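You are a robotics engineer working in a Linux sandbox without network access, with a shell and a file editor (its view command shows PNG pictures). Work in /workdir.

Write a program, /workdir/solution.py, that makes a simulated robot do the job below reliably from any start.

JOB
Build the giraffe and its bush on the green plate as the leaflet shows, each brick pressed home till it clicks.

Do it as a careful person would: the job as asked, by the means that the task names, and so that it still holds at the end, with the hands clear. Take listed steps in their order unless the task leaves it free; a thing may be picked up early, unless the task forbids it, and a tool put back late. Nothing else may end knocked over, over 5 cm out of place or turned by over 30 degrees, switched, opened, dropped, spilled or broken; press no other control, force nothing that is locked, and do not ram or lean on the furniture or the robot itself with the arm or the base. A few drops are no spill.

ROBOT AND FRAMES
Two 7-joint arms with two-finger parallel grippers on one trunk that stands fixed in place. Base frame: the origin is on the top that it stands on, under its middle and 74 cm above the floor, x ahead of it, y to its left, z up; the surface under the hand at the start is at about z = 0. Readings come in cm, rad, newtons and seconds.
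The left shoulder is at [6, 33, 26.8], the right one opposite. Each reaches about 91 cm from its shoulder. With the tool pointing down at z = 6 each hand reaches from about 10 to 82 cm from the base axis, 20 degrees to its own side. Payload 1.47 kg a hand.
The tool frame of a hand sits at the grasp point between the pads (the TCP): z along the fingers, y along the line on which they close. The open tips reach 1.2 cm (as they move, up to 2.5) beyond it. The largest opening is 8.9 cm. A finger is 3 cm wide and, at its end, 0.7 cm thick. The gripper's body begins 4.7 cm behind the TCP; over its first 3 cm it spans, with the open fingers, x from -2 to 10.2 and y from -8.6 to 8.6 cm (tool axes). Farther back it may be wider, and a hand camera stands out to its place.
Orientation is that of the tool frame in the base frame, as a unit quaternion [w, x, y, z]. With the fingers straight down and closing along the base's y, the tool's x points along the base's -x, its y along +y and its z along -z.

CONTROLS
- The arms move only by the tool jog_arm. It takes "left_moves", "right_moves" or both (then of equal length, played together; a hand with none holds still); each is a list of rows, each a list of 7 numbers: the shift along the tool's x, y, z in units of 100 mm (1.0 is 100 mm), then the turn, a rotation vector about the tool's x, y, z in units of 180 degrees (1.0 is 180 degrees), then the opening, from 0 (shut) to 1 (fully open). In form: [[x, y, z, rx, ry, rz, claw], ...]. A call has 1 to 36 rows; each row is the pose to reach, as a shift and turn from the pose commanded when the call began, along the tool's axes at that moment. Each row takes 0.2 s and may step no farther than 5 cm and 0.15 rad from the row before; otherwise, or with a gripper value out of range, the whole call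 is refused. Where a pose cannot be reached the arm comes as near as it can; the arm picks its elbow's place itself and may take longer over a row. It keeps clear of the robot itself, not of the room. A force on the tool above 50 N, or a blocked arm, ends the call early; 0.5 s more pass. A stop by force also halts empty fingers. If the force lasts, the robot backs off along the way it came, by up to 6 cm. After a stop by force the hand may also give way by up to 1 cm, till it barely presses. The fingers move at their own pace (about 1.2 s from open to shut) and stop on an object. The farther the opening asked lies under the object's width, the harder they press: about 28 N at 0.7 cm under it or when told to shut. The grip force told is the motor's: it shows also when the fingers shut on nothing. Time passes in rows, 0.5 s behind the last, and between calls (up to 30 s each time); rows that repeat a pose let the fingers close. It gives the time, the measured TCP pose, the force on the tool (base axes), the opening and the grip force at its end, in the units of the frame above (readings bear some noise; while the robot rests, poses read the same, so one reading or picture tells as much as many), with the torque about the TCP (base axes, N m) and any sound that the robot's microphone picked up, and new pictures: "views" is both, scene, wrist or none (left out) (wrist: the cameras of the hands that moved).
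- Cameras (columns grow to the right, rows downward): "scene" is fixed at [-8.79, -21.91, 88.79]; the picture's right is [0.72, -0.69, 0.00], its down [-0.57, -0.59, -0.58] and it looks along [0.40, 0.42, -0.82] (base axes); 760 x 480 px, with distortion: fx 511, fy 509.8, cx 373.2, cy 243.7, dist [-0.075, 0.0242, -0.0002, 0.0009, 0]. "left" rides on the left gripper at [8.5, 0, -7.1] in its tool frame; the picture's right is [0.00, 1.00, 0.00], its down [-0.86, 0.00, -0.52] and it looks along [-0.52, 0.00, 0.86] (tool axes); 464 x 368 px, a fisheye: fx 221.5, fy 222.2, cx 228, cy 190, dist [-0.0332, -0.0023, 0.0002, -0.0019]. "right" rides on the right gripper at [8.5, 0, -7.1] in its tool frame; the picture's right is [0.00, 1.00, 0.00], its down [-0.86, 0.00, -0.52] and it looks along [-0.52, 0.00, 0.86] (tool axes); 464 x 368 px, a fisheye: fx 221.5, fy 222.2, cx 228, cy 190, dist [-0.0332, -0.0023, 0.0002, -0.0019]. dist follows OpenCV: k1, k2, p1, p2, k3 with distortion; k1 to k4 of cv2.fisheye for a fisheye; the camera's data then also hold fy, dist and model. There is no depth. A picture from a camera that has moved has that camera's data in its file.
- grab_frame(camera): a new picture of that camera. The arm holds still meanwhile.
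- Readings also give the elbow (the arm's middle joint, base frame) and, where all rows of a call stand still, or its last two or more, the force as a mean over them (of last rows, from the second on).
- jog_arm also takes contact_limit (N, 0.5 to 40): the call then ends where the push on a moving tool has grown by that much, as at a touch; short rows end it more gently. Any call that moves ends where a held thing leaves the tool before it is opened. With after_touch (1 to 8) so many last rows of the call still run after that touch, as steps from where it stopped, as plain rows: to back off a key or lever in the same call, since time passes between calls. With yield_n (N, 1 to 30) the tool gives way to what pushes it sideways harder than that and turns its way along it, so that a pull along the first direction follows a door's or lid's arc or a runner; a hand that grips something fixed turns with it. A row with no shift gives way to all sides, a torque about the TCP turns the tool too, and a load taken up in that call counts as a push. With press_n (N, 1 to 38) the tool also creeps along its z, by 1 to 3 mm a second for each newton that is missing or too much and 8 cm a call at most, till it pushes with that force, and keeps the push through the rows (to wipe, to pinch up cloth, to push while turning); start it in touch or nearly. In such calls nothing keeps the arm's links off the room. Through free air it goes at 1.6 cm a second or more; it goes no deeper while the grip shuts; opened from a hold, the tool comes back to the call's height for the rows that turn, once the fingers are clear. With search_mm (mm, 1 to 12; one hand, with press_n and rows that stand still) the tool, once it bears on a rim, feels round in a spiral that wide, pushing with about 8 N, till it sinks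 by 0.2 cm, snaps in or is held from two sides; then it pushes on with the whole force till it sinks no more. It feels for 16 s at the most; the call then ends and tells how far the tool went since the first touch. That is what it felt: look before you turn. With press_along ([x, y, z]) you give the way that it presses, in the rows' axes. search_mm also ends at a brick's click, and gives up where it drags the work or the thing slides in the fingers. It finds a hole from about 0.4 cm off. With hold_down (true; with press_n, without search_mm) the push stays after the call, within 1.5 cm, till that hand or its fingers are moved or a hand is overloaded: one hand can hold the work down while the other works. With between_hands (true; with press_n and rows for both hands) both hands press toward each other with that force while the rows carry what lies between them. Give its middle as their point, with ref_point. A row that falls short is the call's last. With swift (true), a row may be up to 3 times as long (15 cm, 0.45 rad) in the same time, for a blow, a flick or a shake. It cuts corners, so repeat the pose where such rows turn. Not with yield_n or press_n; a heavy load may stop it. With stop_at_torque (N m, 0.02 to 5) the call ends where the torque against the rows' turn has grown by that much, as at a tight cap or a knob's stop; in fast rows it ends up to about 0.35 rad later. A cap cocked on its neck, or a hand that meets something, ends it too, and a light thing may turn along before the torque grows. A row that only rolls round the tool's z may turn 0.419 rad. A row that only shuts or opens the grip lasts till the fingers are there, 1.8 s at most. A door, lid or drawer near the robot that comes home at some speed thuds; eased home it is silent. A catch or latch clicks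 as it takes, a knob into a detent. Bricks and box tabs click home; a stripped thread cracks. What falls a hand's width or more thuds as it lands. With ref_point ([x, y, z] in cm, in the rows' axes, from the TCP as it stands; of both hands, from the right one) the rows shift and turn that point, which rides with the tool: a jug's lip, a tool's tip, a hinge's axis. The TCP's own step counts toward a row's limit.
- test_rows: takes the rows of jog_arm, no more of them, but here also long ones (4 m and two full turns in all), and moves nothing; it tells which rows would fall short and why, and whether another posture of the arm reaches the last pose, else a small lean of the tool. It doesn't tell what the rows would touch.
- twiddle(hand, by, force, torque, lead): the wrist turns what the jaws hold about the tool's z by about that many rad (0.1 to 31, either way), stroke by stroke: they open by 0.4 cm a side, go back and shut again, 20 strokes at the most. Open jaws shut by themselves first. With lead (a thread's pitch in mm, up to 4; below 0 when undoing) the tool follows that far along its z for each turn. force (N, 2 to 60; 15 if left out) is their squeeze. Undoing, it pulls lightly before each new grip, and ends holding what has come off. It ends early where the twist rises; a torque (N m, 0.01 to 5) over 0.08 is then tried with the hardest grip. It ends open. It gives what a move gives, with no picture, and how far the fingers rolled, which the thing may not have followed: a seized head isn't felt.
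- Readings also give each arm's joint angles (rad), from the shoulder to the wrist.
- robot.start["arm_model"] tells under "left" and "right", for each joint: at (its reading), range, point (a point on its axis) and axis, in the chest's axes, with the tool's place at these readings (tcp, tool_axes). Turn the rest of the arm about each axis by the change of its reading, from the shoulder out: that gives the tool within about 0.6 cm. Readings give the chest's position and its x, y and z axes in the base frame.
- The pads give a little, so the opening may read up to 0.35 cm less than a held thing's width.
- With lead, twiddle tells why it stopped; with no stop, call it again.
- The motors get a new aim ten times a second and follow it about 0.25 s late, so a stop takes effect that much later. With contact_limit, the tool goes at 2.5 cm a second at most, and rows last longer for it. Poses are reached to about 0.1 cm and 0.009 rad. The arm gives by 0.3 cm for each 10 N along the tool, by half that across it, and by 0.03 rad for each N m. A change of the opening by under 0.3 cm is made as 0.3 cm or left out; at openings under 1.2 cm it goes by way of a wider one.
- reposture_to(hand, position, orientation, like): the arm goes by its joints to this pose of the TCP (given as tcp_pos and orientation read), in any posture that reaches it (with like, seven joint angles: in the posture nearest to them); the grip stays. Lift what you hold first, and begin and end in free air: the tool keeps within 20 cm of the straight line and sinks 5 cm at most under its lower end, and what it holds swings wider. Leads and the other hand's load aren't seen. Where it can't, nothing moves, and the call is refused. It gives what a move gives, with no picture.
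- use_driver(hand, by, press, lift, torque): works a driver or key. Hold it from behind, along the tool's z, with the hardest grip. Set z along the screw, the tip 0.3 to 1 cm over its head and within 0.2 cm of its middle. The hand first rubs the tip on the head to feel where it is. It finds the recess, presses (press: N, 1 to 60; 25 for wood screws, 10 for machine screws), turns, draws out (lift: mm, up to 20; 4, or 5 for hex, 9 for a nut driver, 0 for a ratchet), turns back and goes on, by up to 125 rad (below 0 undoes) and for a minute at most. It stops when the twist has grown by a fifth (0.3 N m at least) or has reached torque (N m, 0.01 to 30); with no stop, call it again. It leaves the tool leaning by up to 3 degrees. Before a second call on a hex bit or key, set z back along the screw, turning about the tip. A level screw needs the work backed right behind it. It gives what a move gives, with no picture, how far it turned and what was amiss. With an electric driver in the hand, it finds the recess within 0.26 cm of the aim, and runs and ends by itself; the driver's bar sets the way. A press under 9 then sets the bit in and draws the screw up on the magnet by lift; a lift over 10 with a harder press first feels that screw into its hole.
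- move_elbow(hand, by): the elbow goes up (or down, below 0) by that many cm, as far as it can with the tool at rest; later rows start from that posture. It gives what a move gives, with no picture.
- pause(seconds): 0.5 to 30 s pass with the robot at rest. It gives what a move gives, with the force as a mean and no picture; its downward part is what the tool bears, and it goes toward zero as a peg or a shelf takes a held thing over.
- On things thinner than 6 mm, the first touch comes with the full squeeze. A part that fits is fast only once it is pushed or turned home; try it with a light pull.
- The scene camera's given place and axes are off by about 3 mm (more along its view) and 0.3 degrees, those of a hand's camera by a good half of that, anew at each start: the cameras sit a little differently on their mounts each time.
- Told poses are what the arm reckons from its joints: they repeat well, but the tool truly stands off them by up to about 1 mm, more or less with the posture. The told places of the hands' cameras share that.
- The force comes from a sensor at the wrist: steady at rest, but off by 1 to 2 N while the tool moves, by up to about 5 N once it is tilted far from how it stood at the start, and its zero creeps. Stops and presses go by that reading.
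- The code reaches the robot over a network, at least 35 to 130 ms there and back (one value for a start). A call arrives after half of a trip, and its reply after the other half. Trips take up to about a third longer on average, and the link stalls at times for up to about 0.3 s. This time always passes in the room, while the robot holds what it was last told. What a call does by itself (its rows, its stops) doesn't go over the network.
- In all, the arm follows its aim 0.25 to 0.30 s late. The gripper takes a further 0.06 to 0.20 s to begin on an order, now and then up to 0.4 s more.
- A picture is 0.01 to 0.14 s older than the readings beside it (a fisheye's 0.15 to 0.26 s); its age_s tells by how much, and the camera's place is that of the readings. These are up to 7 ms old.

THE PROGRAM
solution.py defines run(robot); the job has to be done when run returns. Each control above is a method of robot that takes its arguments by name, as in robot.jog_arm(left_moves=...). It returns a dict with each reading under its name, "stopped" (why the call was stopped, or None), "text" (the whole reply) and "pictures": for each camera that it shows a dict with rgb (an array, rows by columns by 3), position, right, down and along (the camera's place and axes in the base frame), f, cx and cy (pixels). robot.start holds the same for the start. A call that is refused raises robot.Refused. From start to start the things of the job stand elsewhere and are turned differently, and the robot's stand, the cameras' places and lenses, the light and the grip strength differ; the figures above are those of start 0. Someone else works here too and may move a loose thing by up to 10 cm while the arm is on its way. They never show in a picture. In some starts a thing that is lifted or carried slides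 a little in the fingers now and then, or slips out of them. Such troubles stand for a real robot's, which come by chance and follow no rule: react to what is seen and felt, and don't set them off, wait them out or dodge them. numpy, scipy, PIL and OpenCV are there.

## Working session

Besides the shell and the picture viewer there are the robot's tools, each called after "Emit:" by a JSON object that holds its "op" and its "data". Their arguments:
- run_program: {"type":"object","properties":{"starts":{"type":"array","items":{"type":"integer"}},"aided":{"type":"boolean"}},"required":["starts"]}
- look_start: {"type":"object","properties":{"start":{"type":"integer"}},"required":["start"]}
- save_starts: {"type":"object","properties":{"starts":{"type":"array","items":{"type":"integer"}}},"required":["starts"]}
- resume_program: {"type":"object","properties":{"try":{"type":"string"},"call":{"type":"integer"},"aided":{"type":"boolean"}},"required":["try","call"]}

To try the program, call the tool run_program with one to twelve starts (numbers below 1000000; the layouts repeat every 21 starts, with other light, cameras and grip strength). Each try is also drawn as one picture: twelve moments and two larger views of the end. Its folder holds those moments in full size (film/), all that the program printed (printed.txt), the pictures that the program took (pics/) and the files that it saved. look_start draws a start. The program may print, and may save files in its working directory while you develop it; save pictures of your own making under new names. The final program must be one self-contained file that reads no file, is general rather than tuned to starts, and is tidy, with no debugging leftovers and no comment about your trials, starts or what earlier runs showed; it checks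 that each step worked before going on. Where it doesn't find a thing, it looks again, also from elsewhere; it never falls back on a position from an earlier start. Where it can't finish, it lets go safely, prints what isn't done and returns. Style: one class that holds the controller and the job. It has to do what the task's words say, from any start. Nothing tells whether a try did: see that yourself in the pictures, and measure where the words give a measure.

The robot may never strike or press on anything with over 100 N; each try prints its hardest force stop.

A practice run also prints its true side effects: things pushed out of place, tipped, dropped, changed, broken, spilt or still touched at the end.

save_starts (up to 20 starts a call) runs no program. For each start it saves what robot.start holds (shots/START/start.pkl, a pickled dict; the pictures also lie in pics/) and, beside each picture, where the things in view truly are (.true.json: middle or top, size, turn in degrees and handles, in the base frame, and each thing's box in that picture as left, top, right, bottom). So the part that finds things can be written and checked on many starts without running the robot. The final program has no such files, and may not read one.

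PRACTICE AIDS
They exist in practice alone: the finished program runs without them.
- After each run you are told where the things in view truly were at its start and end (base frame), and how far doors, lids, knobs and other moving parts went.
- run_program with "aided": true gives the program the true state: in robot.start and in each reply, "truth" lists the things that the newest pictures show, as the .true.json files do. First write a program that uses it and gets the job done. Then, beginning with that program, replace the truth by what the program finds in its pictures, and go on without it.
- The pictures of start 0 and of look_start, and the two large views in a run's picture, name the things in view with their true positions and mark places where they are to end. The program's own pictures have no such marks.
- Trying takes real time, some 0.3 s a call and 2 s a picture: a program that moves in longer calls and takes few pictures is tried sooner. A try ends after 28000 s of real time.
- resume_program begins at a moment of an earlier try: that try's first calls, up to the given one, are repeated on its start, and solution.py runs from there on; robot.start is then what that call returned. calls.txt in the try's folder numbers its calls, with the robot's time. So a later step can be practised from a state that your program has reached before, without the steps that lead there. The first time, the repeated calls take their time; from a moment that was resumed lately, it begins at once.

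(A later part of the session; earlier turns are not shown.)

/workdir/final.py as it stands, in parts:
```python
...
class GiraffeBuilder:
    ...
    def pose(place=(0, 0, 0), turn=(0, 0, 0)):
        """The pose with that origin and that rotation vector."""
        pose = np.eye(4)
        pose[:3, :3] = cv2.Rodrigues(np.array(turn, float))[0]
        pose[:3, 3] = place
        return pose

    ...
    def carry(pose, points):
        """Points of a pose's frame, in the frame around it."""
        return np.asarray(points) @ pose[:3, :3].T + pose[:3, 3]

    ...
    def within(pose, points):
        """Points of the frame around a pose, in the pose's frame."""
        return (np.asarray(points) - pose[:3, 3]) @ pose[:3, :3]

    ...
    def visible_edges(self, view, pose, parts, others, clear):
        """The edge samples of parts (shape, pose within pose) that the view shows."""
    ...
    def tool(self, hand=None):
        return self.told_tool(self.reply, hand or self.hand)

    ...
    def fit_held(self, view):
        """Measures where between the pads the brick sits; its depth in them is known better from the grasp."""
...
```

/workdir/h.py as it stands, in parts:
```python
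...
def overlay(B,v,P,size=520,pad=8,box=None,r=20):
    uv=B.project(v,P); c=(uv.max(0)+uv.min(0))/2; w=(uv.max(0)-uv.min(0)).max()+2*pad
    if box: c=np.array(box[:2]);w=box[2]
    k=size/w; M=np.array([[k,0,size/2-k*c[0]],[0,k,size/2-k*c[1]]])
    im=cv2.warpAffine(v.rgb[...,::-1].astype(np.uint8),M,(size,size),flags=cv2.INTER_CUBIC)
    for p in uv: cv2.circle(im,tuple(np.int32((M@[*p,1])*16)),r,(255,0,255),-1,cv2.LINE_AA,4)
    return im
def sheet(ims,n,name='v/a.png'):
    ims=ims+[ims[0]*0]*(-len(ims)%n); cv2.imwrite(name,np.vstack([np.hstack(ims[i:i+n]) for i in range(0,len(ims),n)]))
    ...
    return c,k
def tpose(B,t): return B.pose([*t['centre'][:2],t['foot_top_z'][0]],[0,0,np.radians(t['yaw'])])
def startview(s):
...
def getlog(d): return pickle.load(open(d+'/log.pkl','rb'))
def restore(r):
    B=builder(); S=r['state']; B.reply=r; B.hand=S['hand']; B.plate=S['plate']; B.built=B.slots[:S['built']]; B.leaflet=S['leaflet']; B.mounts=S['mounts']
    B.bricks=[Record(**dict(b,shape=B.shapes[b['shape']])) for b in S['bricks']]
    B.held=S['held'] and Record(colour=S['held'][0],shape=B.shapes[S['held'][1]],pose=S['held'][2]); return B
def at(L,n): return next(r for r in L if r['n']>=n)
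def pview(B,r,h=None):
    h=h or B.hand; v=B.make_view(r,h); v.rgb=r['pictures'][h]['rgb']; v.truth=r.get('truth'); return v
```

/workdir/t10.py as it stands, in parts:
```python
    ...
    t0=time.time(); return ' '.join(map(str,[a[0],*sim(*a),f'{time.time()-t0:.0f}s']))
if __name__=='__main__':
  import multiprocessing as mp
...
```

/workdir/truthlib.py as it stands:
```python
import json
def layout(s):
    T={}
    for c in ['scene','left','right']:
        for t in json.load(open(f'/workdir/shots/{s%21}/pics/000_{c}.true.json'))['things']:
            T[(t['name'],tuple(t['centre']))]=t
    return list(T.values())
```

Emit:
{"op": "run_program", "data": {"starts": [17,12,10,9,20,3], "aided": true}}

```text
start 17: the program ran to its end; ended at 490 s after 331 calls; force stops 2, the hardest at 50 N; side effects: none; picture: runs/019_start17/film.png
truly, at the start (base frame, cm): green base plate middle [21.3, 20.0, 0.5], turned -164.0 degrees; brown two-by-two brick middle [11.7, 40.4, 1.2], turned -41.0 degrees; brown two-by-two brick middle [23.2, 45.9, 1.2], turned -89.0 degrees; light green round brick middle [23.0, 31.8, 1.2], turned -120.0 degrees; yellow two-by-two brick middle [31.8, 34.5, 1.2], turned -1.0 degrees; yellow two-by-two brick middle [38.4, 48.9, 1.2], turned 159.0 degrees; yellow two-by-six brick middle [22.5, 5.8, 1.2], turned 54.0 degrees; yellow two-by-two sloped brick middle [38.3, 37.8, 1.2], turned -173.0 degrees; orange two-by-two brick middle [29.5, 50.4, 1.2], turned -177.0 degrees; yellow two-by-two brick middle [19.1, 51.3, 1.2], turned -90.0 degrees; yellow two-by-two sloped brick middle [15.9, 33.6, 1.2], turned -43.0 degrees; orange two-by-two brick middle [22.9, 39.6, 1.2], turned 114.0 degrees; yellow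 two-by-two brick middle [24.0, 53.8, 1.2], turned -86.0 degrees; orange two-by-two brick middle [12.6, 51.6, 1.2], turned -45.0 degrees; yellow two-by-three brick middle [9.7, 4.7, 1.2], turned -171.0 degrees; yellow two-by-three sloped brick middle [26.7, -6.2, 1.2], turned 66.0 degrees
truly, at the end (base frame, cm): green base plate middle [28.4, 18.9, 0.5], turned -167.0 degrees; brown two-by-two brick middle [31.2, 21.2, 1.8], turned -77.0 degrees; brown two-by-two brick middle [25.0, 19.8, 1.8], turned -167.0 degrees; light green round brick middle [29.2, 15.8, 1.8], turned -167.0 degrees; yellow two-by-two brick middle [25.0, 19.8, 3.7], turned -77.0 degrees; yellow two-by-two brick middle [31.2, 21.2, 3.7], turned 103.0 degrees; yellow two-by-six brick middle [28.1, 20.5, 5.7], turned -167.0 degrees; yellow two-by-two sloped brick middle [25.0, 19.7, 7.6], turned -167.0 degrees; orange two-by-two brick middle [28.1, 20.5, 7.6], turned 103.0 degrees; yellow two-by-two brick middle [19.1, 51.3, 1.2], turned -90.0 degrees; yellow two-by-two sloped brick middle [13.6, 30.0, 1.2], turned -26.0 degrees; orange two-by-two brick middle [22.9, 39.6, 1.2], turned 114.0 degrees; yellow two-by-two brick middle [31.2, 21.2, 7.6], turned -77.0 degrees; orange two-by-two brick middle [12.6, 51.6, 1.2], turned -45.0 degrees; yellow two-by-three brick middle [9.7, 4.7, 1.2], turned -171.0 degrees; yellow two-by-three sloped brick middle [26.7, -6.2, 1.2], turned 66.0 degrees
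Setback: the fingers did not close on the brick's sides
Setback: the left hand did not get through: out of reach
Setback: the left hand did not get through: out of reach
Setback: the brick has slipped out of the fingers
Setback: the brick has slipped out of the fingers
Setback: the brick has slipped out of the fingers
Setback: no hand can get at a yellow 2x2 slope brick
END built 9 calls 332 t 489.6 cpu 22 setbacks 7

start 12: the program ran to its end; ended at 989 s after 673 calls; force stops 0; side effects: none; picture: runs/019_start12/film.png
truly, at the start (base frame, cm): green base plate middle [25.1, 14.1, 0.5], turned 114.0 degrees; brown two-by-two brick middle [9.2, 50.1, 1.2], turned -23.0 degrees; brown two-by-two brick middle [24.7, 41.5, 1.2], turned -178.0 degrees; light green round brick middle [22.6, 33.2, 1.2], turned -39.0 degrees; yellow two-by-two brick middle [35.9, 35.1, 1.2], turned 157.0 degrees; yellow two-by-two brick middle [34.4, 49.9, 1.2], turned -132.0 degrees; yellow two-by-six brick middle [21.1, -15.0, 1.2], turned -39.0 degrees; yellow two-by-two sloped brick middle [29.7, 31.3, 1.2], turned -105.0 degrees; orange two-by-two brick middle [33.6, 42.1, 1.2], turned -104.0 degrees; yellow two-by-two brick middle [16.9, 50.9, 1.2], turned -76.0 degrees; yellow two-by-two sloped brick middle [18.1, 39.7, 1.2], turned -149.0 degrees; orange two-by-two brick middle [14.6, 57.2, 1.2], turned -121.0 degrees; yellow two-by-two brick middle [23.4, 56.4, 1.2], turned 168.0 degrees; orange two-by-two brick middle [15.4, 32.6, 1.2], turned -126.0 degrees; yellow two-by-three brick middle [11.5, 4.6, 1.2], turned 138.0 degrees; yellow two-by-three sloped brick middle [26.4, 1.3, 1.2], turned -15.0 degrees
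truly, at the end (base frame, cm): green base plate middle [24.1, 14.4, 0.5], turned 109.0 degrees; brown two-by-two brick middle [26.7, 11.9, 1.8], turned -161.0 degrees; brown two-by-two brick middle [24.6, 17.9, 1.8], turned 109.0 degrees; light green round brick middle [21.1, 13.3, 1.8], turned -71.0 degrees; yellow two-by-two brick middle [26.7, 11.9, 3.7], turned 109.0 degrees; yellow two-by-two brick middle [24.6, 17.9, 3.7], turned 109.0 degrees; yellow two-by-six brick middle [25.6, 14.9, 5.7], turned -71.0 degrees; yellow two-by-two sloped brick middle [24.6, 17.9, 7.6], turned 109.0 degrees; orange two-by-two brick middle [25.6, 14.9, 7.6], turned -161.0 degrees; yellow two-by-two brick middle [26.7, 11.9, 11.4], turned -161.0 degrees; yellow two-by-two sloped brick middle [25.6, 14.9, 9.5], turned 109.0 degrees; orange two-by-two brick middle [26.7, 12.0, 13.3], turned 109.0 degrees; yellow two-by-two brick middle [26.7, 11.9, 7.6], turned 19.0 degrees; orange two-by-two brick middle [26.7, 11.9, 9.5], turned -161.0 degrees; yellow two-by-three brick middle [26.9, 11.2, 15.3], turned 109.0 degrees; yellow two-by-three sloped brick middle [26.9, 11.2, 17.2], turned -71.0 degrees
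Setback: the brick has slid in the fingers
Setback: the brick has slid in the fingers
Setback: the brick has slid in the fingers
Setback: the brick has slid in the fingers
Setback: the brick has slid in the fingers
Setback: the brick has slipped out of the fingers
Setback: the left hand did not get through: stopped in row 1 (left hand): the held thing left the tool; the commanded pose is now the measured one
END built 15 calls 674 t 989.2 cpu 52 setbacks 7

start 10: the program ran to its end; ended at 670 s after 511 calls; force stops 0; side effects: giraffe is still touched; picture: runs/019_start10/film.png
truly, at the start (base frame, cm): green base plate middle [20.6, -17.7, 0.5], turned -73.0 degrees; brown two-by-two brick middle [8.4, 6.3, 1.2], turned -54.0 degrees; brown two-by-two brick middle [24.8, 5.5, 1.2], turned 61.0 degrees; light green round brick middle [23.9, -5.9, 1.2], turned -177.0 degrees; yellow two-by-two brick middle [36.0, -6.9, 1.2], turned -73.0 degrees; yellow two-by-two brick middle [33.2, 2.4, 1.2], turned 178.0 degrees; yellow two-by-six brick middle [22.1, -52.9, 1.2], turned -33.0 degrees; yellow two-by-two sloped brick middle [31.2, 8.2, 1.2], turned 42.0 degrees; orange two-by-two brick middle [38.9, 8.2, 1.2], turned -4.0 degrees; yellow two-by-two brick middle [15.1, 9.5, 1.2], turned -77.0 degrees; yellow two-by-two sloped brick middle [9.9, -1.4, 1.2], turned -165.0 degrees; orange two-by-two brick middle [24.2, -0.2, 1.2], turned -92.0 degrees; yellow two-by-two brick middle [13.5, 15.7, 1.2], turned -92.0 degrees; orange two-by-two brick middle [15.8, 1.2, 1.2], turned -42.0 degrees; yellow two-by-three brick middle [15.3, -37.4, 1.2], turned -53.0 degrees; yellow two-by-three sloped brick middle [25.0, -37.3, 1.2], turned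 -6.0 degrees
truly, at the end (base frame, cm): green base plate middle [27.1, -18.0, 0.5], turned -74.0 degrees; brown two-by-two brick middle [8.4, 6.3, 1.2], turned -54.0 degrees; brown two-by-two brick middle [24.8, 5.5, 1.2], turned 61.0 degrees; light green round brick middle [24.0, -19.0, 6.4], turned 101.0 degrees; yellow two-by-two brick middle [36.0, -6.9, 1.2], turned -73.0 degrees; yellow two-by-two brick middle [33.2, 2.4, 1.2], turned 178.0 degrees; yellow two-by-six brick middle [22.1, -52.9, 1.2], turned -33.0 degrees; yellow two-by-two sloped brick middle [31.2, 8.2, 1.2], turned 42.0 degrees; orange two-by-two brick middle [38.9, 8.2, 1.2], turned -4.0 degrees; yellow two-by-two brick middle [15.1, 9.5, 1.2], turned -77.0 degrees; yellow two-by-two sloped brick middle [9.9, -1.4, 1.2], turned -165.0 degrees; orange two-by-two brick middle [24.2, -0.2, 1.2], turned -92.0 degrees; yellow two-by-two brick middle [13.5, 15.7, 1.2], turned -92.0 degrees; orange two-by-two brick middle [15.8, 1.2, 1.2], turned -42.0 degrees; yellow two-by-three brick middle [15.3, -37.4, 1.2], turned -53.0 degrees; yellow two-by-three sloped brick middle [25.0, -37.3, 1.2], turned -6.0 degrees
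Setback: the brick has slipped out of the fingers
Setback: no hand can get at a lime 2x2 round brick
Setback: the brick has slid in the fingers
Setback: the brick has slid in the fingers
Setback: the brick has slid in the fingers
Setback: the brick has slid in the fingers
Setback: the brick has slid in the fingers
END built 0 calls 512 t 670.3 cpu 71 setbacks 7

start 9: the program ran to its end; ended at 79 s after 37 calls; force stops 2, the hardest at 50 N; side effects: giraffe is still touched; picture: runs/019_start9/film.png
truly, at the start (base frame, cm): green base plate middle [29.0, 17.2, 0.5], turned -104.0 degrees; brown two-by-two brick middle [8.1, 42.1, 1.2], turned 16.0 degrees; brown two-by-two brick middle [23.4, 45.7, 1.2], turned 107.0 degrees; light green round brick middle [24.0, 34.5, 1.2], turned 178.0 degrees; yellow two-by-two brick middle [29.7, 36.8, 1.2], turned 19.0 degrees; yellow two-by-two brick middle [36.0, 48.8, 1.2], turned 165.0 degrees; yellow two-by-six brick middle [18.1, -7.5, 1.2], turned 135.0 degrees; yellow two-by-two sloped brick middle [36.5, 41.1, 1.2], turned -109.0 degrees; orange two-by-two brick middle [30.1, 48.8, 1.2], turned -175.0 degrees; yellow two-by-two brick middle [17.3, 50.2, 1.2], turned -105.0 degrees; yellow two-by-two sloped brick middle [15.6, 34.2, 1.2], turned -121.0 degrees; orange two-by-two brick middle [23.4, 39.9, 1.2], turned -94.0 degrees; yellow two-by-two brick middle [23.7, 55.3, 1.2], turned 169.0 degrees; orange two-by-two brick middle [9.6, 52.8, 1.2], turned -146.0 degrees; yellow two-by-three brick middle [8.2, 5.6, 1.2], turned -58.0 degrees; yellow two-by-three sloped brick middle [23.2, 2.8, 1.2], turned -164.0 degrees
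truly, at the end (base frame, cm): green base plate middle [29.0, 17.2, 0.5], turned -104.0 degrees; brown two-by-two brick middle [8.1, 42.1, 1.2], turned 16.0 degrees; brown two-by-two brick middle [23.4, 45.7, 1.2], turned 107.0 degrees; light green round brick middle [24.0, 34.5, 1.2], turned 178.0 degrees; yellow two-by-two brick middle [29.7, 36.8, 1.2], turned 19.0 degrees; yellow two-by-two brick middle [36.0, 48.8, 1.2], turned 165.0 degrees; yellow two-by-six brick middle [18.1, -7.5, 1.2], turned 135.0 degrees; yellow two-by-two sloped brick middle [36.5, 41.1, 1.2], turned -109.0 degrees; orange two-by-two brick middle [30.1, 48.8, 1.2], turned -175.0 degrees; yellow two-by-two brick middle [17.3, 50.2, 1.2], turned -105.0 degrees; yellow two-by-two sloped brick middle [15.6, 34.2, 1.2], turned -121.0 degrees; orange two-by-two brick middle [23.3, 39.9, 1.2], turned -94.0 degrees; yellow two-by-two brick middle [23.7, 55.3, 1.2], turned 169.0 degrees; orange two-by-two brick middle [9.6, 52.8, 1.2], turned -146.0 degrees; yellow two-by-three brick middle [8.2, 5.6, 1.2], turned -58.0 degrees; yellow two-by-three sloped brick middle [23.2, 2.8, 1.2], turned -164.0 degrees
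Setback: the left hand did not get through: stopped in row 5 (left hand): the force on the tool changed by as much as was asked; the commanded pose now lies on the row's line, as far along as the tool got
Setback: the left hand did not get through: stopped in row 5 (left hand): the force on the tool changed by as much as was asked; the commanded pose now lies on the row's line, as far along as the tool got
Setback: the left hand did not get through: stopped in row 5 (left hand): the force on the tool changed by as much as was asked; the commanded pose now lies on the row's line, as far along as the tool got
Setback: the left hand did not get through: stopped in row 5 (left hand): the force on the tool changed by as much as was asked; the commanded pose now lies on the row's line, as far along as the tool got
Setback: the left hand did not get through: stopped in row 5 (left hand): the force on the tool passed its limit at 50 N (the readings are from after the stop); the commanded pose is now the measured one
Setback: the left hand did not get through: stopped in row 5 (left hand): the force on the tool passed its limit at 50 N (the readings are from after the stop); the commanded pose is now the measured one
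Setback: the left hand did not get through: stopped in row 5 (left hand): the force on the tool changed by as much as was asked; the commanded pose now lies on the row's line, as far along as the tool got
END built 0 calls 38 t 79.0 cpu 7 setbacks 7

start 20: the program ran to its end; ended at 1002 s after 662 calls; force stops 0; side effects: none; picture: runs/019_start20/film.png
truly, at the start (base frame, cm): green base plate middle [29.4, 20.5, 0.5], turned 116.0 degrees; brown two-by-two brick middle [17.2, 33.3, 1.2], turned -123.0 degrees; brown two-by-two brick middle [23.2, 39.4, 1.2], turned 33.0 degrees; light green round brick middle [23.3, 32.4, 1.2], turned 177.0 degrees; yellow two-by-two brick middle [34.3, 33.4, 1.2], turned -38.0 degrees; yellow two-by-two brick middle [38.6, 50.2, 1.2], turned -177.0 degrees; yellow two-by-six brick middle [18.5, -3.0, 1.2], turned 111.0 degrees; yellow two-by-two sloped brick middle [36.2, 41.7, 1.2], turned 7.0 degrees; orange two-by-two brick middle [30.8, 49.3, 1.2], turned 174.0 degrees; yellow two-by-two brick middle [15.8, 47.9, 1.2], turned -91.0 degrees; yellow two-by-two sloped brick middle [12.1, 40.1, 1.2], turned -81.0 degrees; orange two-by-two brick middle [23.6, 45.3, 1.2], turned -45.0 degrees; yellow two-by-two brick middle [22.9, 54.5, 1.2], turned -149.0 degrees; orange two-by-two brick middle [8.8, 49.2, 1.2], turned 45.0 degrees; yellow two-by-three brick middle [10.4, -1.5, 1.2], turned -3.0 degrees; yellow two-by-three sloped brick middle [25.5, -9.7, 1.2], turned 103.0 degrees
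truly, at the end (base frame, cm): green base plate middle [26.2, 21.5, 0.5], turned 104.0 degrees; brown two-by-two brick middle [28.5, 18.8, 1.8], turned -166.0 degrees; brown two-by-two brick middle [26.9, 25.0, 1.8], turned 14.0 degrees; light green round brick middle [23.1, 20.7, 1.8], turned 104.0 degrees; yellow two-by-two brick middle [28.5, 18.8, 7.6], turned -166.0 degrees; yellow two-by-two brick middle [26.9, 25.0, 3.7], turned 104.0 degrees; yellow two-by-six brick middle [27.7, 21.9, 5.7], turned 104.0 degrees; yellow two-by-two sloped brick middle [26.9, 25.0, 7.6], turned 104.0 degrees; orange two-by-two brick middle [27.7, 21.9, 7.6], turned 14.0 degrees; yellow two-by-two brick middle [28.5, 18.8, 11.4], turned 104.0 degrees; yellow two-by-two sloped brick middle [27.7, 21.9, 9.5], turned 104.0 degrees; orange two-by-two brick middle [28.5, 18.8, 9.5], turned -166.0 degrees; yellow two-by-two brick middle [28.5, 18.8, 3.7], turned 104.0 degrees; orange two-by-two brick middle [28.5, 18.8, 13.3], turned -76.0 degrees; yellow two-by-three brick middle [28.7, 18.0, 15.3], turned -76.0 degrees; yellow two-by-three sloped brick middle [28.7, 18.0, 17.2], turned -76.0 degrees
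Setback: the fingers did not close on the brick's sides
Setback: the brick does not come to stand over its place
Setback: the brick has slid in the fingers
Setback: the brick does not come to stand over its place
Setback: the brick has slipped out of the fingers
Setback: the brick does not come to stand over its place
Setback: the brick has slipped out of the fingers
END built 16 calls 663 t 1001.5 cpu 85 setbacks 7

start 3: the program ran to its end; ended at 377 s after 247 calls; force stops 0; side effects: giraffe is still touched; picture: runs/019_start3/film.png
truly, at the start (base frame, cm): green base plate middle [27.6, 20.7, 0.5], turned -99.0 degrees; brown two-by-two brick middle [16.3, 49.8, 1.2], turned 158.0 degrees; brown two-by-two brick middle [30.4, 38.9, 1.2], turned 139.0 degrees; light green round brick middle [30.0, 33.2, 1.2], turned -171.0 degrees; yellow two-by-two brick middle [41.5, 32.4, 1.2], turned 115.0 degrees; yellow two-by-two brick middle [41.5, 48.6, 1.2], turned -165.0 degrees; yellow two-by-six brick middle [27.1, -4.0, 1.2], turned -174.0 degrees; yellow two-by-two sloped brick middle [42.1, 41.4, 1.2], turned -100.0 degrees; orange two-by-two brick middle [34.2, 46.2, 1.2], turned 159.0 degrees; yellow two-by-two brick middle [22.4, 50.2, 1.2], turned -97.0 degrees; yellow two-by-two sloped brick middle [19.8, 40.8, 1.2], turned 127.0 degrees; orange two-by-two brick middle [24.0, 56.0, 1.2], turned -50.0 degrees; yellow two-by-two brick middle [28.8, 48.5, 1.2], turned -99.0 degrees; orange two-by-two brick middle [24.2, 34.3, 1.2], turned -157.0 degrees; yellow two-by-three brick middle [15.7, -0.6, 1.2], turned 77.0 degrees; yellow two-by-three sloped brick middle [31.2, 5.8, 1.2], turned 19.0 degrees
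truly, at the end (base frame, cm): green base plate middle [28.9, 20.2, 0.5], turned -85.0 degrees; brown two-by-two brick middle [30.7, 17.1, 1.8], turned 95.0 degrees; brown two-by-two brick middle [30.2, 23.5, 1.8], turned 95.0 degrees; light green round brick middle [25.7, 19.9, 1.8], turned -175.0 degrees; yellow two-by-two brick middle [30.7, 17.1, 7.6], turned 95.0 degrees; yellow two-by-two brick middle [30.7, 17.1, 3.7], turned -175.0 degrees; yellow two-by-six brick middle [30.5, 20.3, 5.7], turned 95.0 degrees; yellow two-by-two sloped brick middle [30.2, 23.5, 7.6], turned 95.0 degrees; orange two-by-two brick middle [30.5, 20.3, 7.6], turned 95.0 degrees; yellow two-by-two brick middle [30.2, 23.5, 3.7], turned -175.0 degrees; yellow two-by-two sloped brick middle [29.8, 27.6, 30.0], turned 127.0 degrees; orange two-by-two brick middle [24.0, 56.0, 1.2], turned -50.0 degrees; yellow two-by-two brick middle [28.8, 48.5, 1.2], turned -99.0 degrees; orange two-by-two brick middle [24.2, 34.3, 1.2], turned -157.0 degrees; yellow two-by-three brick middle [15.7, -0.6, 1.2], turned 77.0 degrees; yellow two-by-three sloped brick middle [31.2, 5.8, 1.2], turned 19.0 degrees
Setback: there is no free spot to set the brick down
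Setback: there is no free spot to set the brick down
Setback: there is no free spot to set the brick down
Setback: there is no free spot to set the brick down
Setback: there is no free spot to set the brick down
Setback: there is no free spot to set the brick down
Setback: there is no free spot to set the brick down
END built 9 calls 248 t 377.1 cpu 17 setbacks 7
```

```bash
cd /workdir; cat runs/019_start{12,20,17,3}/trace.txt | grep -E " rub " | awk '{print ($4<-0.05)?"hit":"miss"}' | sort | uniq -c; cut -c1-170 runs/019_start12/trace.txt | grep -E "STEP|press|!!|tamp|stopped|shift|rub|touch" | head -80
```

```text
     49 hit
     11 miss
#10 t31.7 cpu4 STEP 0 lime 2x2 round
  #47 touch -0.02 F [-0.2  0.2  2.6]
  #48 rub dz -0.06 rad -0.09 tan -0.06 F [-0.7  0.2  3.4]
  #52 press 19.0 -> clk 1 sunk 0.35 Fz [ 3.  9.  8. 13.] z [ 0.   -0.12 -0.31 -0.34] last [-0.01  0.03] lat 2.4
#54 t97.5 cpu6 STEP 1 brown 2x2
  #70 touch 0.03 F [-0.1  1.4  4.5]
  #71 rub dz -0.10 rad -0.12 tan -0.05 F [-1.  -0.2  3.3]
  #75 press 19.0 -> clk 1 sunk 0.30 Fz [ 3.  9.  8. 11.] z [ 0.   -0.04 -0.27 -0.3 ] last [0. 0.] lat 2.3
#77 t130.0 cpu7 STEP 2 brown 2x2
  #114 touch 0.04 F [-0.2 -0.1  2.8]
  #115 rub dz -0.09 rad -0.02 tan -0.02 F [ 0.4 -0.7  2.2]
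  #119 press 19.0 -> clk 1 sunk 0.33 Fz [ 2.  8.  7. 11.] z [ 0.   -0.04 -0.23 -0.33] last [-0.02  0.02] lat 1.9
#121 t193.9 cpu9 STEP 3 yellow 2x2
!! #134 fit_held: RuntimeError('the brick has slid in the fingers')
  #141 t222.6 stopped in row 7 (left hand): the force on the tool changed by as much as was asked; the commanded pose now li [] [36.26 26.77  3.47] F [0.3, -0.5, 0.8] gap
#143 t226.1 cpu11 STEP 3 yellow 2x2
  #154 touch 0.01 F [0.5 1.3 3.4]
  #155 rub dz -0.08 rad -0.05 tan 0.01 F [-1.1 -0.1  3.7]
  #158 press 19.0 -> clk 1 sunk 0.31 Fz [ 4. 10.  9.] z [ 0.   -0.08 -0.31] last [-0.05  0.02] lat 2.3
#160 t252.8 cpu11 STEP 4 yellow 2x2
  #175 touch -0.01 F [-0.5  0.3  3.7]
  #176 rub dz -0.09 rad -0.04 tan -0.01 F [-1.4  0.   3.8]
  #180 press 19.0 -> clk 1 sunk 0.31 Fz [ 4.  9.  8. 14.] z [ 0.   -0.07 -0.23 -0.31] last [-0.04  0.01] lat 1.7
#182 t282.9 cpu12 STEP 5 yellow 2x6
  #200 touch 0.07 F [-2.2  0.7  5.6]
  #201 rub dz -0.07 rad -0.08 tan -0.02 F [-0.7  0.   3. ]
  #210 press 19.0 -> clk 0 sunk 0.33 Fz [ 3. 10. 14. 15. 16. 16. 18. 18. 23.] z [ 0.   -0.04 -0.05 -0.08 -0.12 -0.24 -0.29 -0.29 -0.31] last [ 0.   -0.01] lat 2.8
  #210 tamp
  #217 touch -0.20 F [-1.8  0.7  6.1]
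  #222 press 30.0 -> clk 1 sunk 0.01 Fz [ 6. 10. 15. 19. 22.] z [ 0.    0.    0.   -0.01 -0.03] last [ 0.   -0.07] lat 2.3
#226 t337.4 cpu13 STEP 6 yellow 2x2 slope
  #246 touch 0.04 F [0.5 1.  3.5]
  #247 rub dz -0.01 rad -0.08 tan -0.01 F [-1.2  1.3  5.9]
  #249 rub dz -0.10 rad -0.10 tan -0.05 F [-1.   0.6  3.4]
  #253 press 19.0 -> clk 1 sunk 0.32 Fz [ 3.  7. 10. 13.] z [ 0.   -0.02 -0.12 -0.32] last [-0.01  0.03] lat 1.6
#255 t381.1 cpu14 STEP 7 orange 2x2
  #271 touch 0.09 F [-0.6  1.3  4.8]
  #273 rub dz -0.01 rad -0.04 tan -0.03 F [-0.9  0.6  5.7]
  #275 rub dz -0.14 rad -0.07 tan -0.03 F [-1.1 -0.5  3.4]
  #279 press 19.0 -> clk 1 sunk 0.26 Fz [ 3.  7.  8. 10.] z [ 0.   -0.03 -0.15 -0.26] last [-0.03  0.04] lat 1.9
#281 t420.6 cpu16 STEP 8 yellow 2x2
  #300 touch 0.07 F [-0.4  0.9  3.9]
  #301 rub dz -0.12 rad -0.09 tan -0.07 F [-0.7  0.6  2.9]
  #305 press 19.0 -> clk 1 sunk 0.31 Fz [ 3.  7.  9. 10.] z [ 0.   -0.02 -0.13 -0.31] last [-0.01  0.01] lat 1.7
#307 t457.2 cpu17 STEP 9 yellow 2x2 slope
  #322 t478.0 stopped in row 8 (left hand): the force on the tool changed by as much as was asked; the commanded pose now li [] [30.94 40.63  3.13] F [0.3, -0.7, 0.5] gap
  #335 touch 0.05 F [-0.6  0.7  3.6]
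  #336 rub dz -0.09 rad -0.06 tan -0.00 F [-0.4  0.   3.1]
  #340 press 19.0 -> clk 1 sunk 0.34 Fz [ 3.  6.  9. 10.] z [ 0.   -0.03 -0.22 -0.34] last [-0.02  0.01] lat 1.6
#342 t509.5 cpu20 STEP 10 orange 2x2
  #362 t537.3 stopped in row 4 (left hand): the force on the tool changed by as much as was asked; the commanded pose now li [] [33.51 32.91  4.18] F [0.2, -0.1, 0.8] gap
  #377 touch 0.01 F [-0.8  1.1  3.5]
  #378 rub dz -0.07 rad -0.11 tan -0.05 F [ 0.4 -1.   2.5]
  #382 press 19.0 -> clk 1 sunk 0.34 Fz [ 2.  9.  9. 10.] z [ 0.   -0.07 -0.21 -0.34] last [0.   0.02] lat 1.9
#384 t571.4 cpu24 STEP 11 yellow 2x2
!! #398 fit_held: RuntimeError('the brick has slid in the fingers')
  #407 t604.0 stopped in row 7 (left hand): the force on the tool changed by as much as was asked; the commanded pose now li [] [18.38  0.3   3.54] F [0.5, -0.9, 0.7] gap
#409 t607.5 cpu25 STEP 11 yellow 2x2
!! #419 fit_held: RuntimeError('the brick has slid in the fingers')
  #427 t631.1 stopped in row 7 (left hand): the force on the tool changed by as much as was asked; the commanded pose now li [] [18.43  0.25  3.42] F [0.2, -0.6, 0.7] gap
#429 t634.6 cpu27 STEP 11 yellow 2x2
  #440 touch 0.07 F [-0.3  0.5  3.2]
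  #441 rub dz -0.10 rad -0.10 tan -0.04 F [-1.4 -0.6  3.3]
  #445 press 19.0 -> clk 1 sunk 0.34 Fz [3. 7. 8. 9.] z [ 0.   -0.03 -0.16 -0.34] last [-0.02  0.03] lat 2.7
#447 t661.5 cpu28 STEP 12 orange 2x2
  #470 touch 0.04 F [-1.5  0.7  4.7]
  #471 rub dz -0.11 rad -0.14 tan -0.09 F [-2.1  0.   5.2]
  #475 press 19.0 -> clk 1 sunk 0.29 Fz [ 5.  8.  8. 11.] z [ 0.   -0.03 -0.24 -0.29] last [-0.01  0.01] lat 2.1
#477 t704.3 cpu31 STEP 13 yellow 2x3
  #494 t727.4 stopped in row 9 (left hand): the force on the tool changed by as much as was asked; the commanded pose now li [] [18.71 -3.63  3.16] F [-0.4, -0.6, 1.4] ga
  #512 touch 0.07 F [-0.7  0.5  4.8]
  #513 rub dz -0.11 rad -0.09 tan -0.03 F [-1.6  0.3  5.7]
  #518 press 19.0 -> clk 1 sunk 0.31 Fz [ 6.  9. 11. 10. 15.] z [ 0.   -0.02 -0.06 -0.3  -0.3 ] last [-0.02  0.  ] lat 2.0
#520 t764.6 cpu35 STEP 14 yellow 2x3 slope
  #571 touch 0.11 F [-1.1  0.9  5.2]
!! #572 fit_held: RuntimeError('the brick has slid in the fingers')
  #579 t870.1 stopped in row 8 (left hand): the force on the tool changed by as much as was asked; the commanded pose now li [] [21.39 -2.74  3.1 ] F [0.3, -0.7, 1.0] gap
#581 t873.6 cpu48 STEP 14 yellow 2x3 slope
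!! #593 fit_held: RuntimeError('the brick has slid in the fingers')
#603 t903.1 cpu49 STEP 14 yellow 2x3 slope
```

```bash
cd /workdir; cat > t14.py <<'EOF'
from h import *
import re
def held_truth(B,r):
    T=B.tool(); c=[t for t in r.get('truth') or [] if np.linalg.norm(np.subtract(t['centre'],T[:3,3]))<4.5]
    c.sort(key=lambda t:np.linalg.norm(np.subtract(t['centre'],B.carry(T,[0,0,2]))))
    return c[0] if c else None
if __name__=='__main__':
  ims=[]
  for d in sys.argv[1:]:
    L=getlog(d)
    for l in open(d+'/trace.txt'):
        m=re.match(r'!! #(\d+) (fit_held|line_up)',l)
        if not m: continue
        r=at(L,int(m[1])); B=restore(r); v=pview(B,r); t=held_truth(B,r)
        e=B.visible_edges(v,v.tool@B.held.pose,[(B.held.shape,np.eye(4))],[],v.clear); P0=B.held.pose.copy()
        im=overlay(B,v,B.carry(v.tool@B.held.pose,e[:,:3]),size=380,box=(228,215,170),r=10)
        try: B.fit_held(v)
        except RuntimeError: pass
        print(d[-7:],m[1],m[2],B.held.shape.name,P0[:3,3],'->',B.held.pose[:3,3],round(B.held.score,2),'gap',v.gap,t and (B.within(v.tool,t['centre']),t['foot_top_z'],t['size'] if 'size' in t else ''))
        cv2.putText(im,f'{d[-7:]} {m[1]}',(5,15),0,.5,(255,255,255)); ims.append(im)
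  sheet(ims[:12],4); print(t)
EOF
python t14.py runs/019_start12 runs/019_start20
```

```text
start12 134 fit_held 2x2 [0.003 0.    3.1  ] -> [0.319 0.    3.1  ] 0.45 gap 3.17 (array([ 0.141, -0.027,  2.26 ]), [6.4, 8.8], [3.2, 3.2, 2.3])
start12 398 fit_held 2x2 [-0.014  0.     3.09 ] -> [0.313 0.002 3.09 ] 0.36 gap 3.17 (array([-0.001, -0.002,  2.34 ]), [14.0, 16.4], [3.2, 3.2, 2.3])
start12 419 fit_held 2x2 [-0.004  0.     3.05 ] -> [0.369 0.002 3.05 ] 0.46 gap 3.17 (array([0.063, 0.028, 2.24 ]), [14.0, 16.4], [3.2, 3.2, 2.3])
start12 572 fit_held 2x3 slope [-0.011  0.008  3.194] -> [0.313 0.008 3.194] 0.45 gap 3.17 (array([ 0.06 , -0.006,  1.88 ]), [16.8, 19.1], [4.8, 3.2, 2.3])
start12 593 fit_held 2x3 slope [ 0.039 -0.001  3.07 ] -> [ 0.373 -0.002  3.07 ] 0.55 gap 3.17 (array([0.099, 0.054, 1.931]), [16.6, 19.0], [4.8, 3.2, 2.3])
start20 253 line_up 2x2 [ 0.19  -0.003  3.07 ] -> [ 0.202 -0.003  3.07 ] 0.52 gap 3.16 (array([-0.006, -0.047,  2.24 ]), [6.7, 9.1], [3.2, 3.2, 2.3])
start20 432 fit_held 2x2 [0.032 0.    3.07 ] -> [ 0.322 -0.001  3.07 ] 0.32 gap 3.16 (array([0.069, 0.03 , 2.15 ]), [16.0, 18.4], [3.2, 3.2, 2.3])
start20 604 line_up 1x1 round [ 0.006 -0.014  3.13 ] -> [-0.002 -0.015  3.13 ] 0.5 gap 1.57 None
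start20 644 line_up 1x1 round [-0.    -0.007  3.12 ] -> [ 0.006 -0.005  3.12 ] 0.55 gap 1.57 None
None
```

View /workdir/v/a.png

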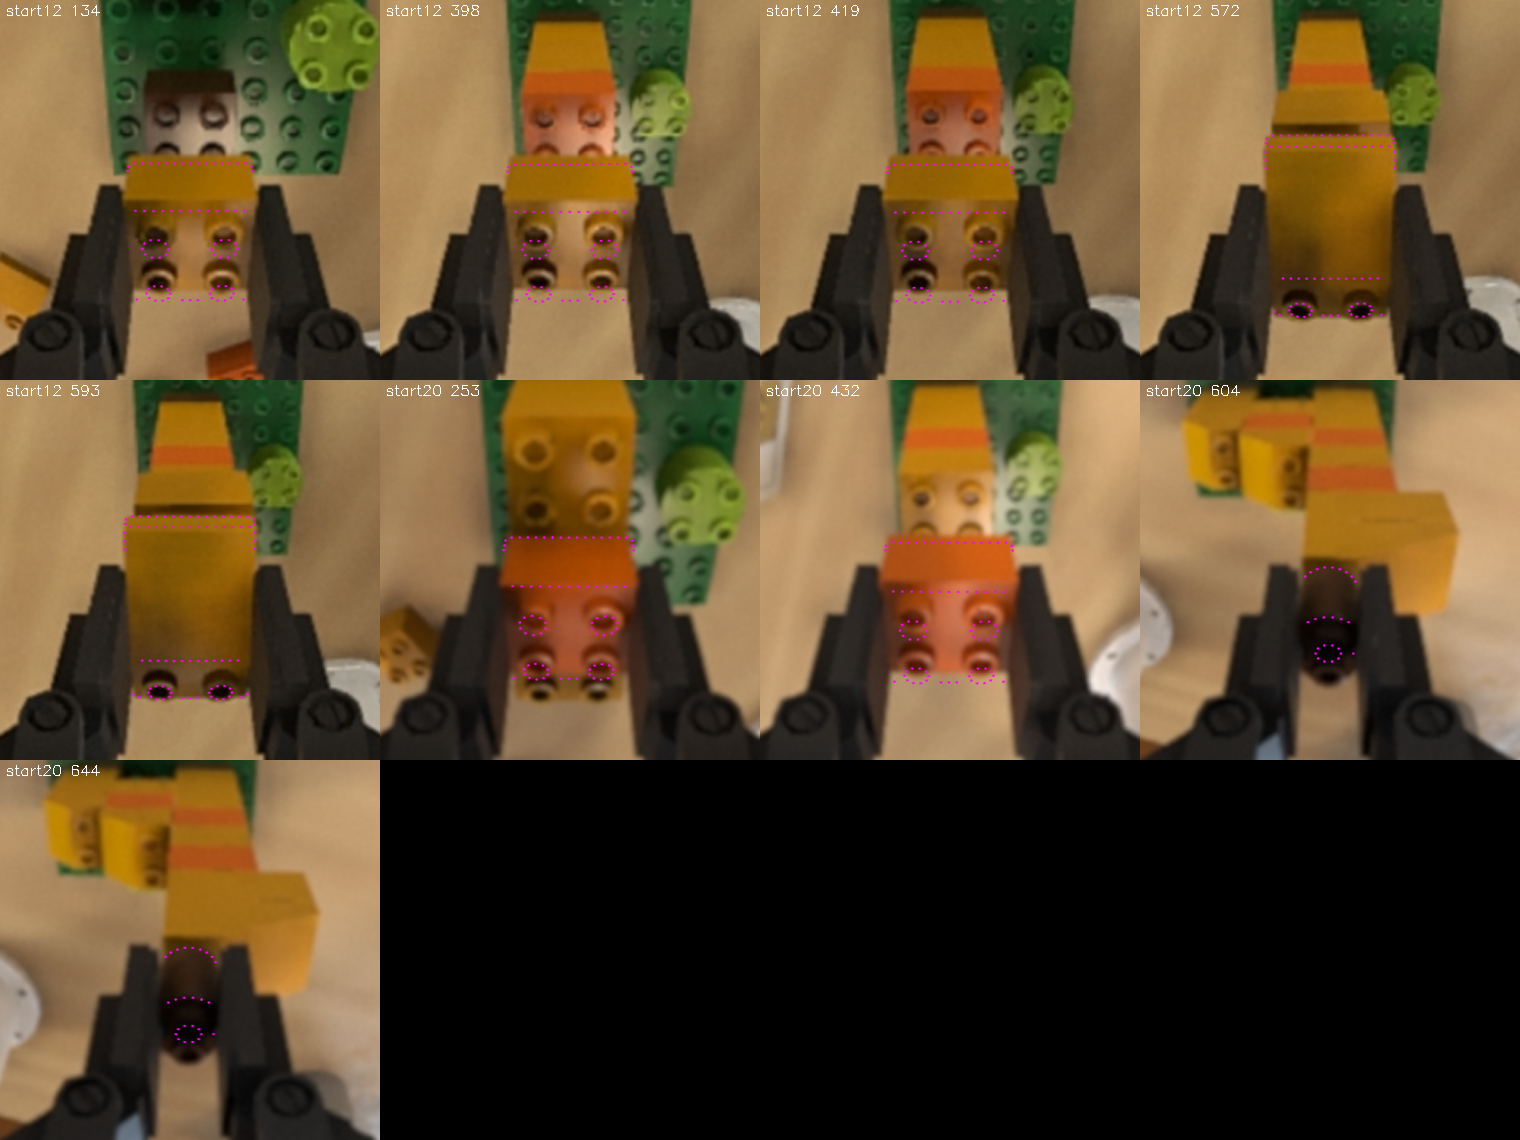

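```bash
cd /workdir; awk '/STEP 15/{f=1} f' runs/019_start12/trace.txt | cut -c1-190 | head -30; echo =====20; awk '/STEP 15/{f=1} f' runs/019_start20/trace.txt | cut -c1-190 | head -48; grep -B3 "did not close" runs/019_start20/trace.txt | cut -c1-190
```

```text
#662 t971.7 cpu50 STEP 15 brown 1x1 round
  #662 plan left 1x1 round [38.77 40.36] m1.73 rg40 r34 psi2 p0 gap3.1 cost5.1 r28 psi-25 p0
  #666 plan left 1x1 round [38.78 40.27] m1.81 rg19 r34 psi2 p0 gap3.1 cost0.4 r28 psi-25 p-0
  #672 t988.5 stopped in row 11 (left hand): the held thing left the tool; the commanded pose is now the measured one ['heard: thud'] [35.7  23.99 25.29] F [0.4, -0.7, 0.5] gap 0.0
!! #672 jog: RuntimeError('the brick has slipped out of the fingers')
  #672 RECOVER
  #673 t989.2 stopped in row 1 (left hand): the held thing left the tool; the commanded pose is now the measured one [] [35.64 24.02 26.57] F [0.4, -0.9, 0.4] gap 0.0
!! #673 move: RuntimeError('the left hand did not get through: stopped in row 1 (left hand): the held thing left the tool; the commanded pose is now the measured one')
  #673 RECOVER
bot.jog_arm(**self.rows(hand, poses), **options)
                 ~~~~~~~~~~~~~~~~~~^^^^^^^^^^^^^^^^^^^^^^^^^^^^^^^^^^^^^
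  File "solution.py", line 1368, in call
    if s.B.reply['clock'] > 1500 or sum(l.startswith('!!') for l in _OUT) > 6: raise SystemError('dev cap')
                                                                               ^^^^^^^^^^^^^^^^^^^^^^^^^^^^
SystemError: dev cap

END built 15 calls 674 t 989.2 cpu 52
=====20
#554 t826.9 cpu63 STEP 15 brown 1x1 round
  #554 plan left 1x1 round [31.17 39.07] m1.40 rg21 r26 psi61 p0 gap3.1 cost6.5 r27 psi51 p0
  #560 plan left 1x1 round [31.2  39.15] m1.60 rg19 r26 psi61 p0 gap3.1 cost1.2 r27 psi51 p0
  #569 aim [0.18 0.03 4.22] [ 0.02 -0.11 -0.01] held [-0.06 -0.    3.16] (0.73, 0.46)
  #571 aim [ 0.01 -0.01  0.69] [ 0.02 -0.11 -0.08] held [-0.07 -0.    3.16] (0.56, 0.46)
  #572 touch -0.03 F [0.  0.3 2.6]
  #573 rub dz -0.17 rad -0.10 tan -0.09 F [ 0.  -0.3  0.7]
  #576 press 19.0 -> clk 1 sunk 0.24 Fz [1. 3. 5.] z [ 0.   -0.13 -0.24] last [-0.02  0.05] lat 1.2
#578 t863.2 cpu67 STEP 16 brown 1x1 round
  #578 plan left 1x1 round [28.46 57.22] m1.57 rg16 r33 psi28 p0 gap3.1 cost5.9 r28 psi48 p0
  #583 plan left 1x1 round [28.46 57.22] m1.58 rg19 r33 psi13 p0 gap3.1 cost0.9 r28 psi48 p-0
  #591 aim [-0.03  0.01  4.15] [-0.11 -0.02  0.12] held [-0.01 -0.    3.13] (0.48, 0.49)
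  #593 aim [-0.15  0.01  0.76] [-0.09 -0.13  0.33] held [ 0.01 -0.    3.13] (0.48, 0.47)
  #594 touch 0.04 F [-0.8  0.2  3. ]
  #595 rub dz 0.01 rad -0.02 tan 0.00 F [-0.1 -0.5  4.5]
  #596 aim [-0.2  -0.04  0.69] [-0.23 -0.04  0.81] held [-0.   -0.    3.13] (0.45, 0.46)
  #597 aim [-0.19  0.    0.88] [ 0.38 -0.17  0.57] held [ 0.   -0.01  3.13] (0.52, 0.46)
  #598 aim [-0.16 -0.01  0.75] [-0.11 -0.02  0.21] held [ 0.   -0.01  3.13] (0.52, 0.45)
  #599 rub dz -0.03 rad -0.05 tan 0.01 F [-0.4  1.1  4.7]
  #600 aim [-0.33  0.    0.73] [-0.11 -0.02  1.04] held [-0.01 -0.01  3.13] (0.48, 0.47)
  #601 aim [-0.17 -0.01  0.65] [ 0.26 -0.19  0.27] held [ 0.02 -0.01  3.13] (0.45, 0.46)
  #602 rub dz -0.04 rad -0.09 tan -0.03 F [-0.8  0.2  4.5]
  #603 aim [-0.3   0.02  0.86] [0.21 0.15 0.86] held [ 0.01 -0.01  3.13] (0.55, 0.47)
  aim: no model
!! #604 line_up: RuntimeError('the brick does not come to stand over its place')
  #604 RECOVER
  #605 set_down
#614 t927.6 cpu74 STEP 16 brown 1x1 round
  #614 plan left 1x1 round [32.  6.] m0.00 rg99 r37 psi0 p0 gap3.1 cost0.7 r27 psi45 p0
  #617 plan left 1x1 round [31.94  5.95] m1.59 rg19 r37 psi0 p0 gap3.1 cost0.7 r27 psi45 p-0
  #621 t936.9 stopped in row 4 (left hand): the held thing left the tool; the commanded pose is now the measured one [] [31.96  5.99  9.59] F [-0.1, 0.0, -0.4] gap 0.0
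!! #621 jog: RuntimeError('the brick has slipped out of the fingers')
  #621 RECOVER
#622 t938.7 cpu76 STEP 16 brown 1x1 round
  #622 look_at [32.    6.08  0.  ] (30,)
  #625 plan left 1x1 round [32.    6.08] m1.51 rg25 r37 psi1 p0 gap3.1 cost0.7 r27 psi45 p0
  #629 plan left 1x1 round [31.98  6.09] m1.55 rg19 r37 psi1 p0 gap3.1 cost0.7 r27 psi45 p0
  #638 aim [0.01 0.01 4.13] [-0.02  0.11  0.42] held [-0.02 -0.    3.12] (0.47, 0.47)
  #640 aim [-0.18  0.02  0.77] [-0.02  0.11  0.07] held [-0.   -0.    3.12] (0.51, 0.47)
  #641 touch 0.08 F [-0.5  0.8  3.4]
  #642 rub dz 0.00 rad -0.01 tan -0.01 F [-0.3 -0.4  4.1]
  #643 aim [-0.22  0.01  0.69] [-0.01  0.11  0.67] held [-0.   -0.01  3.12] (0.44, 0.46)
  aim: no model
!! #644 line_up: RuntimeError('the brick does not come to stand over its place')
  #644 RECOVER
  #645 set_down
#653 t988.5 cpu84 STEP 16 brown 1x1 round
  #653 plan left 1x1 round [18.57 10.48] m1.65 rg19 r26 psi-0 p0 gap3.1 cost0.7 r27 psi44 p-0
#145 t232.6 cpu15 STEP 4 yellow 2x2
  #145 plan left 2x2 [22.93 54.45] m1.88 rg19 r27 psi-21 p0 gap4.7 cost5.5 r30 psi-36 p-0
  #150 plan left 2x2 [22.9  54.38] m1.89 rg19 r27 psi-21 p0 gap4.7 cost0.7 r30 psi-36 p-0
!! #155 take: RuntimeError("the fingers did not close on the brick's sides")
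```

```bash
cd /workdir; echo ====9; cut -c1-230 runs/019_start9/trace.txt | head -14; echo ====10; cut -c1-200 runs/019_start10/trace.txt | head -30;  echo ====3; awk '/STEP 9/{f=1} f' runs/019_start3/trace.txt | cut -c1-230 | head -14
```

```text
====9
#10 survey plate [28.99 17.21] -104 leaflet [41. 17.] ['b1x1 round', 'b1x1 round?', 'b2x2', 'b2x2', 'l2x2 round', 'o2x2', 'o2x2', 'o2x2', 'y2x2', 'y2x2', 'y2x2', 'y2x2', 'y2x2 slope', 'y2x2 slope', 'y2x3', 'y2x3 slope', 'y2x6']
#10 t30.9 cpu4 STEP 0 lime 2x2 round
  #10 plan left 2x2 round [23.91 34.6 ] m1.85 rg53 r18 psi0 p-15 gap4.7 cost24.0 ROUGH
  #17 plan left 2x2 round [24.04 34.49] m1.86 rg19 r19 psi0 p-15 gap4.7 cost19.0 ROUGH
  #19 t46.5 stopped in row 5 (left hand): the force on the tool changed by as much as was asked; the commanded pose now li [] [24.63 34.57  3.47] F [-0.6, -0.6, 1.8] gap 4.72
!! #19 move: RuntimeError("the left hand did not get through: stopped in row 5 (left hand): the force on the tool changed by as much as was asked; the commanded pose now lies on the row's line, as far along as the tool got")
  #19 RECOVER
#20 t48.3 cpu5 STEP 0 lime 2x2 round
  #20 plan left 2x2 round [24.04 34.5 ] m1.85 rg19 r19 psi0 p-15 gap4.7 cost19.0 ROUGH
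  #22 t51.9 stopped in row 5 (left hand): the force on the tool changed by as much as was asked; the commanded pose now li [] [24.54 34.55  3.46] F [-0.3, -0.1, 1.3] gap 4.72
!! #22 move: RuntimeError("the left hand did not get through: stopped in row 5 (left hand): the force on the tool changed by as much as was asked; the commanded pose now lies on the row's line, as far along as the tool got")
  #22 RECOVER
#23 t53.7 cpu5 STEP 0 lime 2x2 round
  #23 plan left 2x2 round [24.06 34.53] m1.86 rg19 r19 psi0 p-15 gap4.7 cost19.0 ROUGH
====10
#10 survey plate [ 20.55 -17.64] 106 leaflet [ 42.5 -21.5] ['b1x1 round', 'b1x1 round', 'b2x2', 'b2x2', 'l2x2 round', 'o2x2', 'o2x2', 'o2x2', 'y2x2', 'y2x2', 'y2x2', 'y2x2', 'y2x2 slope', 'y2x2 slope'
  #10 shift_plate from [ 20.55 -17.64] 106 by [6. 0.]
  #24 shifted to [ 27.08 -18.01] 106
#24 t57.0 cpu6 STEP 0 lime 2x2 round
  #24 plan right 2x2 round [23.86 -5.79] m2.06 rg19 r33 psi36 p0 gap4.7 cost4.5 r29 psi-17 p0
  #30 plan right 2x2 round [23.88 -5.91] m2.05 rg19 r32 psi36 p0 gap4.7 cost0.8 r29 psi-17 p0
  #37 t72.2 stopped in row 6 (right hand): the held thing left the tool; the commanded pose is now the measured one [] [ 28.04 -12.     9.39] F [0.0, 0.1, -0.3] gap 0.0
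!! #37 jog: RuntimeError('the brick has slipped out of the fingers')
  #37 RECOVER
#38 t73.9 cpu7 STEP 0 lime 2x2 round
#48 survey plate [ 27.13 -18.02] -74 leaflet [ 43. -22.] ['b1x1 round', 'b1x1 round', 'b1x1 round?', 'b2x2', 'b2x2', 'l2x2 round', 'o2x2', 'o2x2', 'o2x2', 'y2x2', 'y2x2', 'y2x2', 'y2x2', 'y2x2 slope',
  #48 plan right 2x2 round [27.14 -8.81] m1.43 rg41 r32 psi39 p-15 gap4.7 cost26.2 ROUGH
  #59 look_at [27.14 -8.81  0.  ] (30,)
  #65 plan right 2x2 round [27.11 -8.65] m1.40 rg38 r33 psi39 p-15 gap4.7 cost22.8 ROUGH
  #70 look_at [27.11 -8.65  0.  ] (30,)
  #74 plan right 2x2 round [27.09 -8.8 ] m1.30 rg38 r32 psi59 p0 gap4.7 cost5.0 r23 psi-22 p-0
  #78 look_at [27.09 -8.8   0.  ] (30,)
  #82 plan right 2x2 round [27.15 -8.58] m1.43 rg38 r32 psi58 p0 gap4.7 cost4.6 r23 psi-23 p-0
  #86 look_at [27.15 -8.58  0.  ] (30,)
  #90 plan right 2x2 round [27.13 -8.88] m1.38 rg39 r32 psi60 p0 gap4.7 cost5.5 r23 psi-22 p0
  #94 look_at [27.13 -8.88  0.  ] (30,)
  #98 plan right 2x2 round [27.15 -8.63] m1.40 rg38 r32 psi57 p0 gap4.7 cost4.5 r23 psi-22 p0
  #102 look_at [27.15 -8.63  0.  ] (30,)
  #106 plan right 2x2 round [26.79 -8.55] m1.47 rg39 r32 psi40 p0 gap4.7 cost22.1 ROUGH
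  #110 plan right 2x2 round [27.04 -8.47] m1.32 rg19 r32 psi77 p0 gap3.8 cost10.0 r23 psi-22 p-0
  #112 look_at [27.04 -8.47  0.  ] (30,)
  #116 plan right 2x2 round [27.04 -8.47] m1.32 rg19 r32 psi77 p0 gap3.8 cost10.3 r23 psi-23 p-0
  #120 look_at [27.04 -8.47  0.  ] (30,)
  #124 plan right 2x2 round [27.04 -8.47] m1.32 rg19 r32 psi77 p0 gap3.8 cost10.3 r23 psi-22 p-0
  #128 look_at [27.04 -8.47  0.  ] (30,)
====3
#233 t355.9 cpu15 STEP 9 yellow 2x2 slope
  #233 plan left 2x2 slope [19.82 40.68] m1.94 rg25 r16 psi-75 p-25 gap4.7 cost31.9 ROUGH
  #237 plan left 2x2 slope [19.8  40.87] m2.11 rg20 r16 psi-79 p-35 gap4.7 cost32.3 ROUGH
  #241 set_down
!! #241 set_down: RuntimeError('there is no free spot to set the brick down')
  #241 RECOVER
  #242 set_down
!! #242 set_down: RuntimeError('there is no free spot to set the brick down')
  #242 RECOVER
  #243 set_down
!! #243 set_down: RuntimeError('there is no free spot to set the brick down')
  #243 RECOVER
  #244 set_down
!! #244 set_down: RuntimeError('there is no free spot to set the brick down')
```

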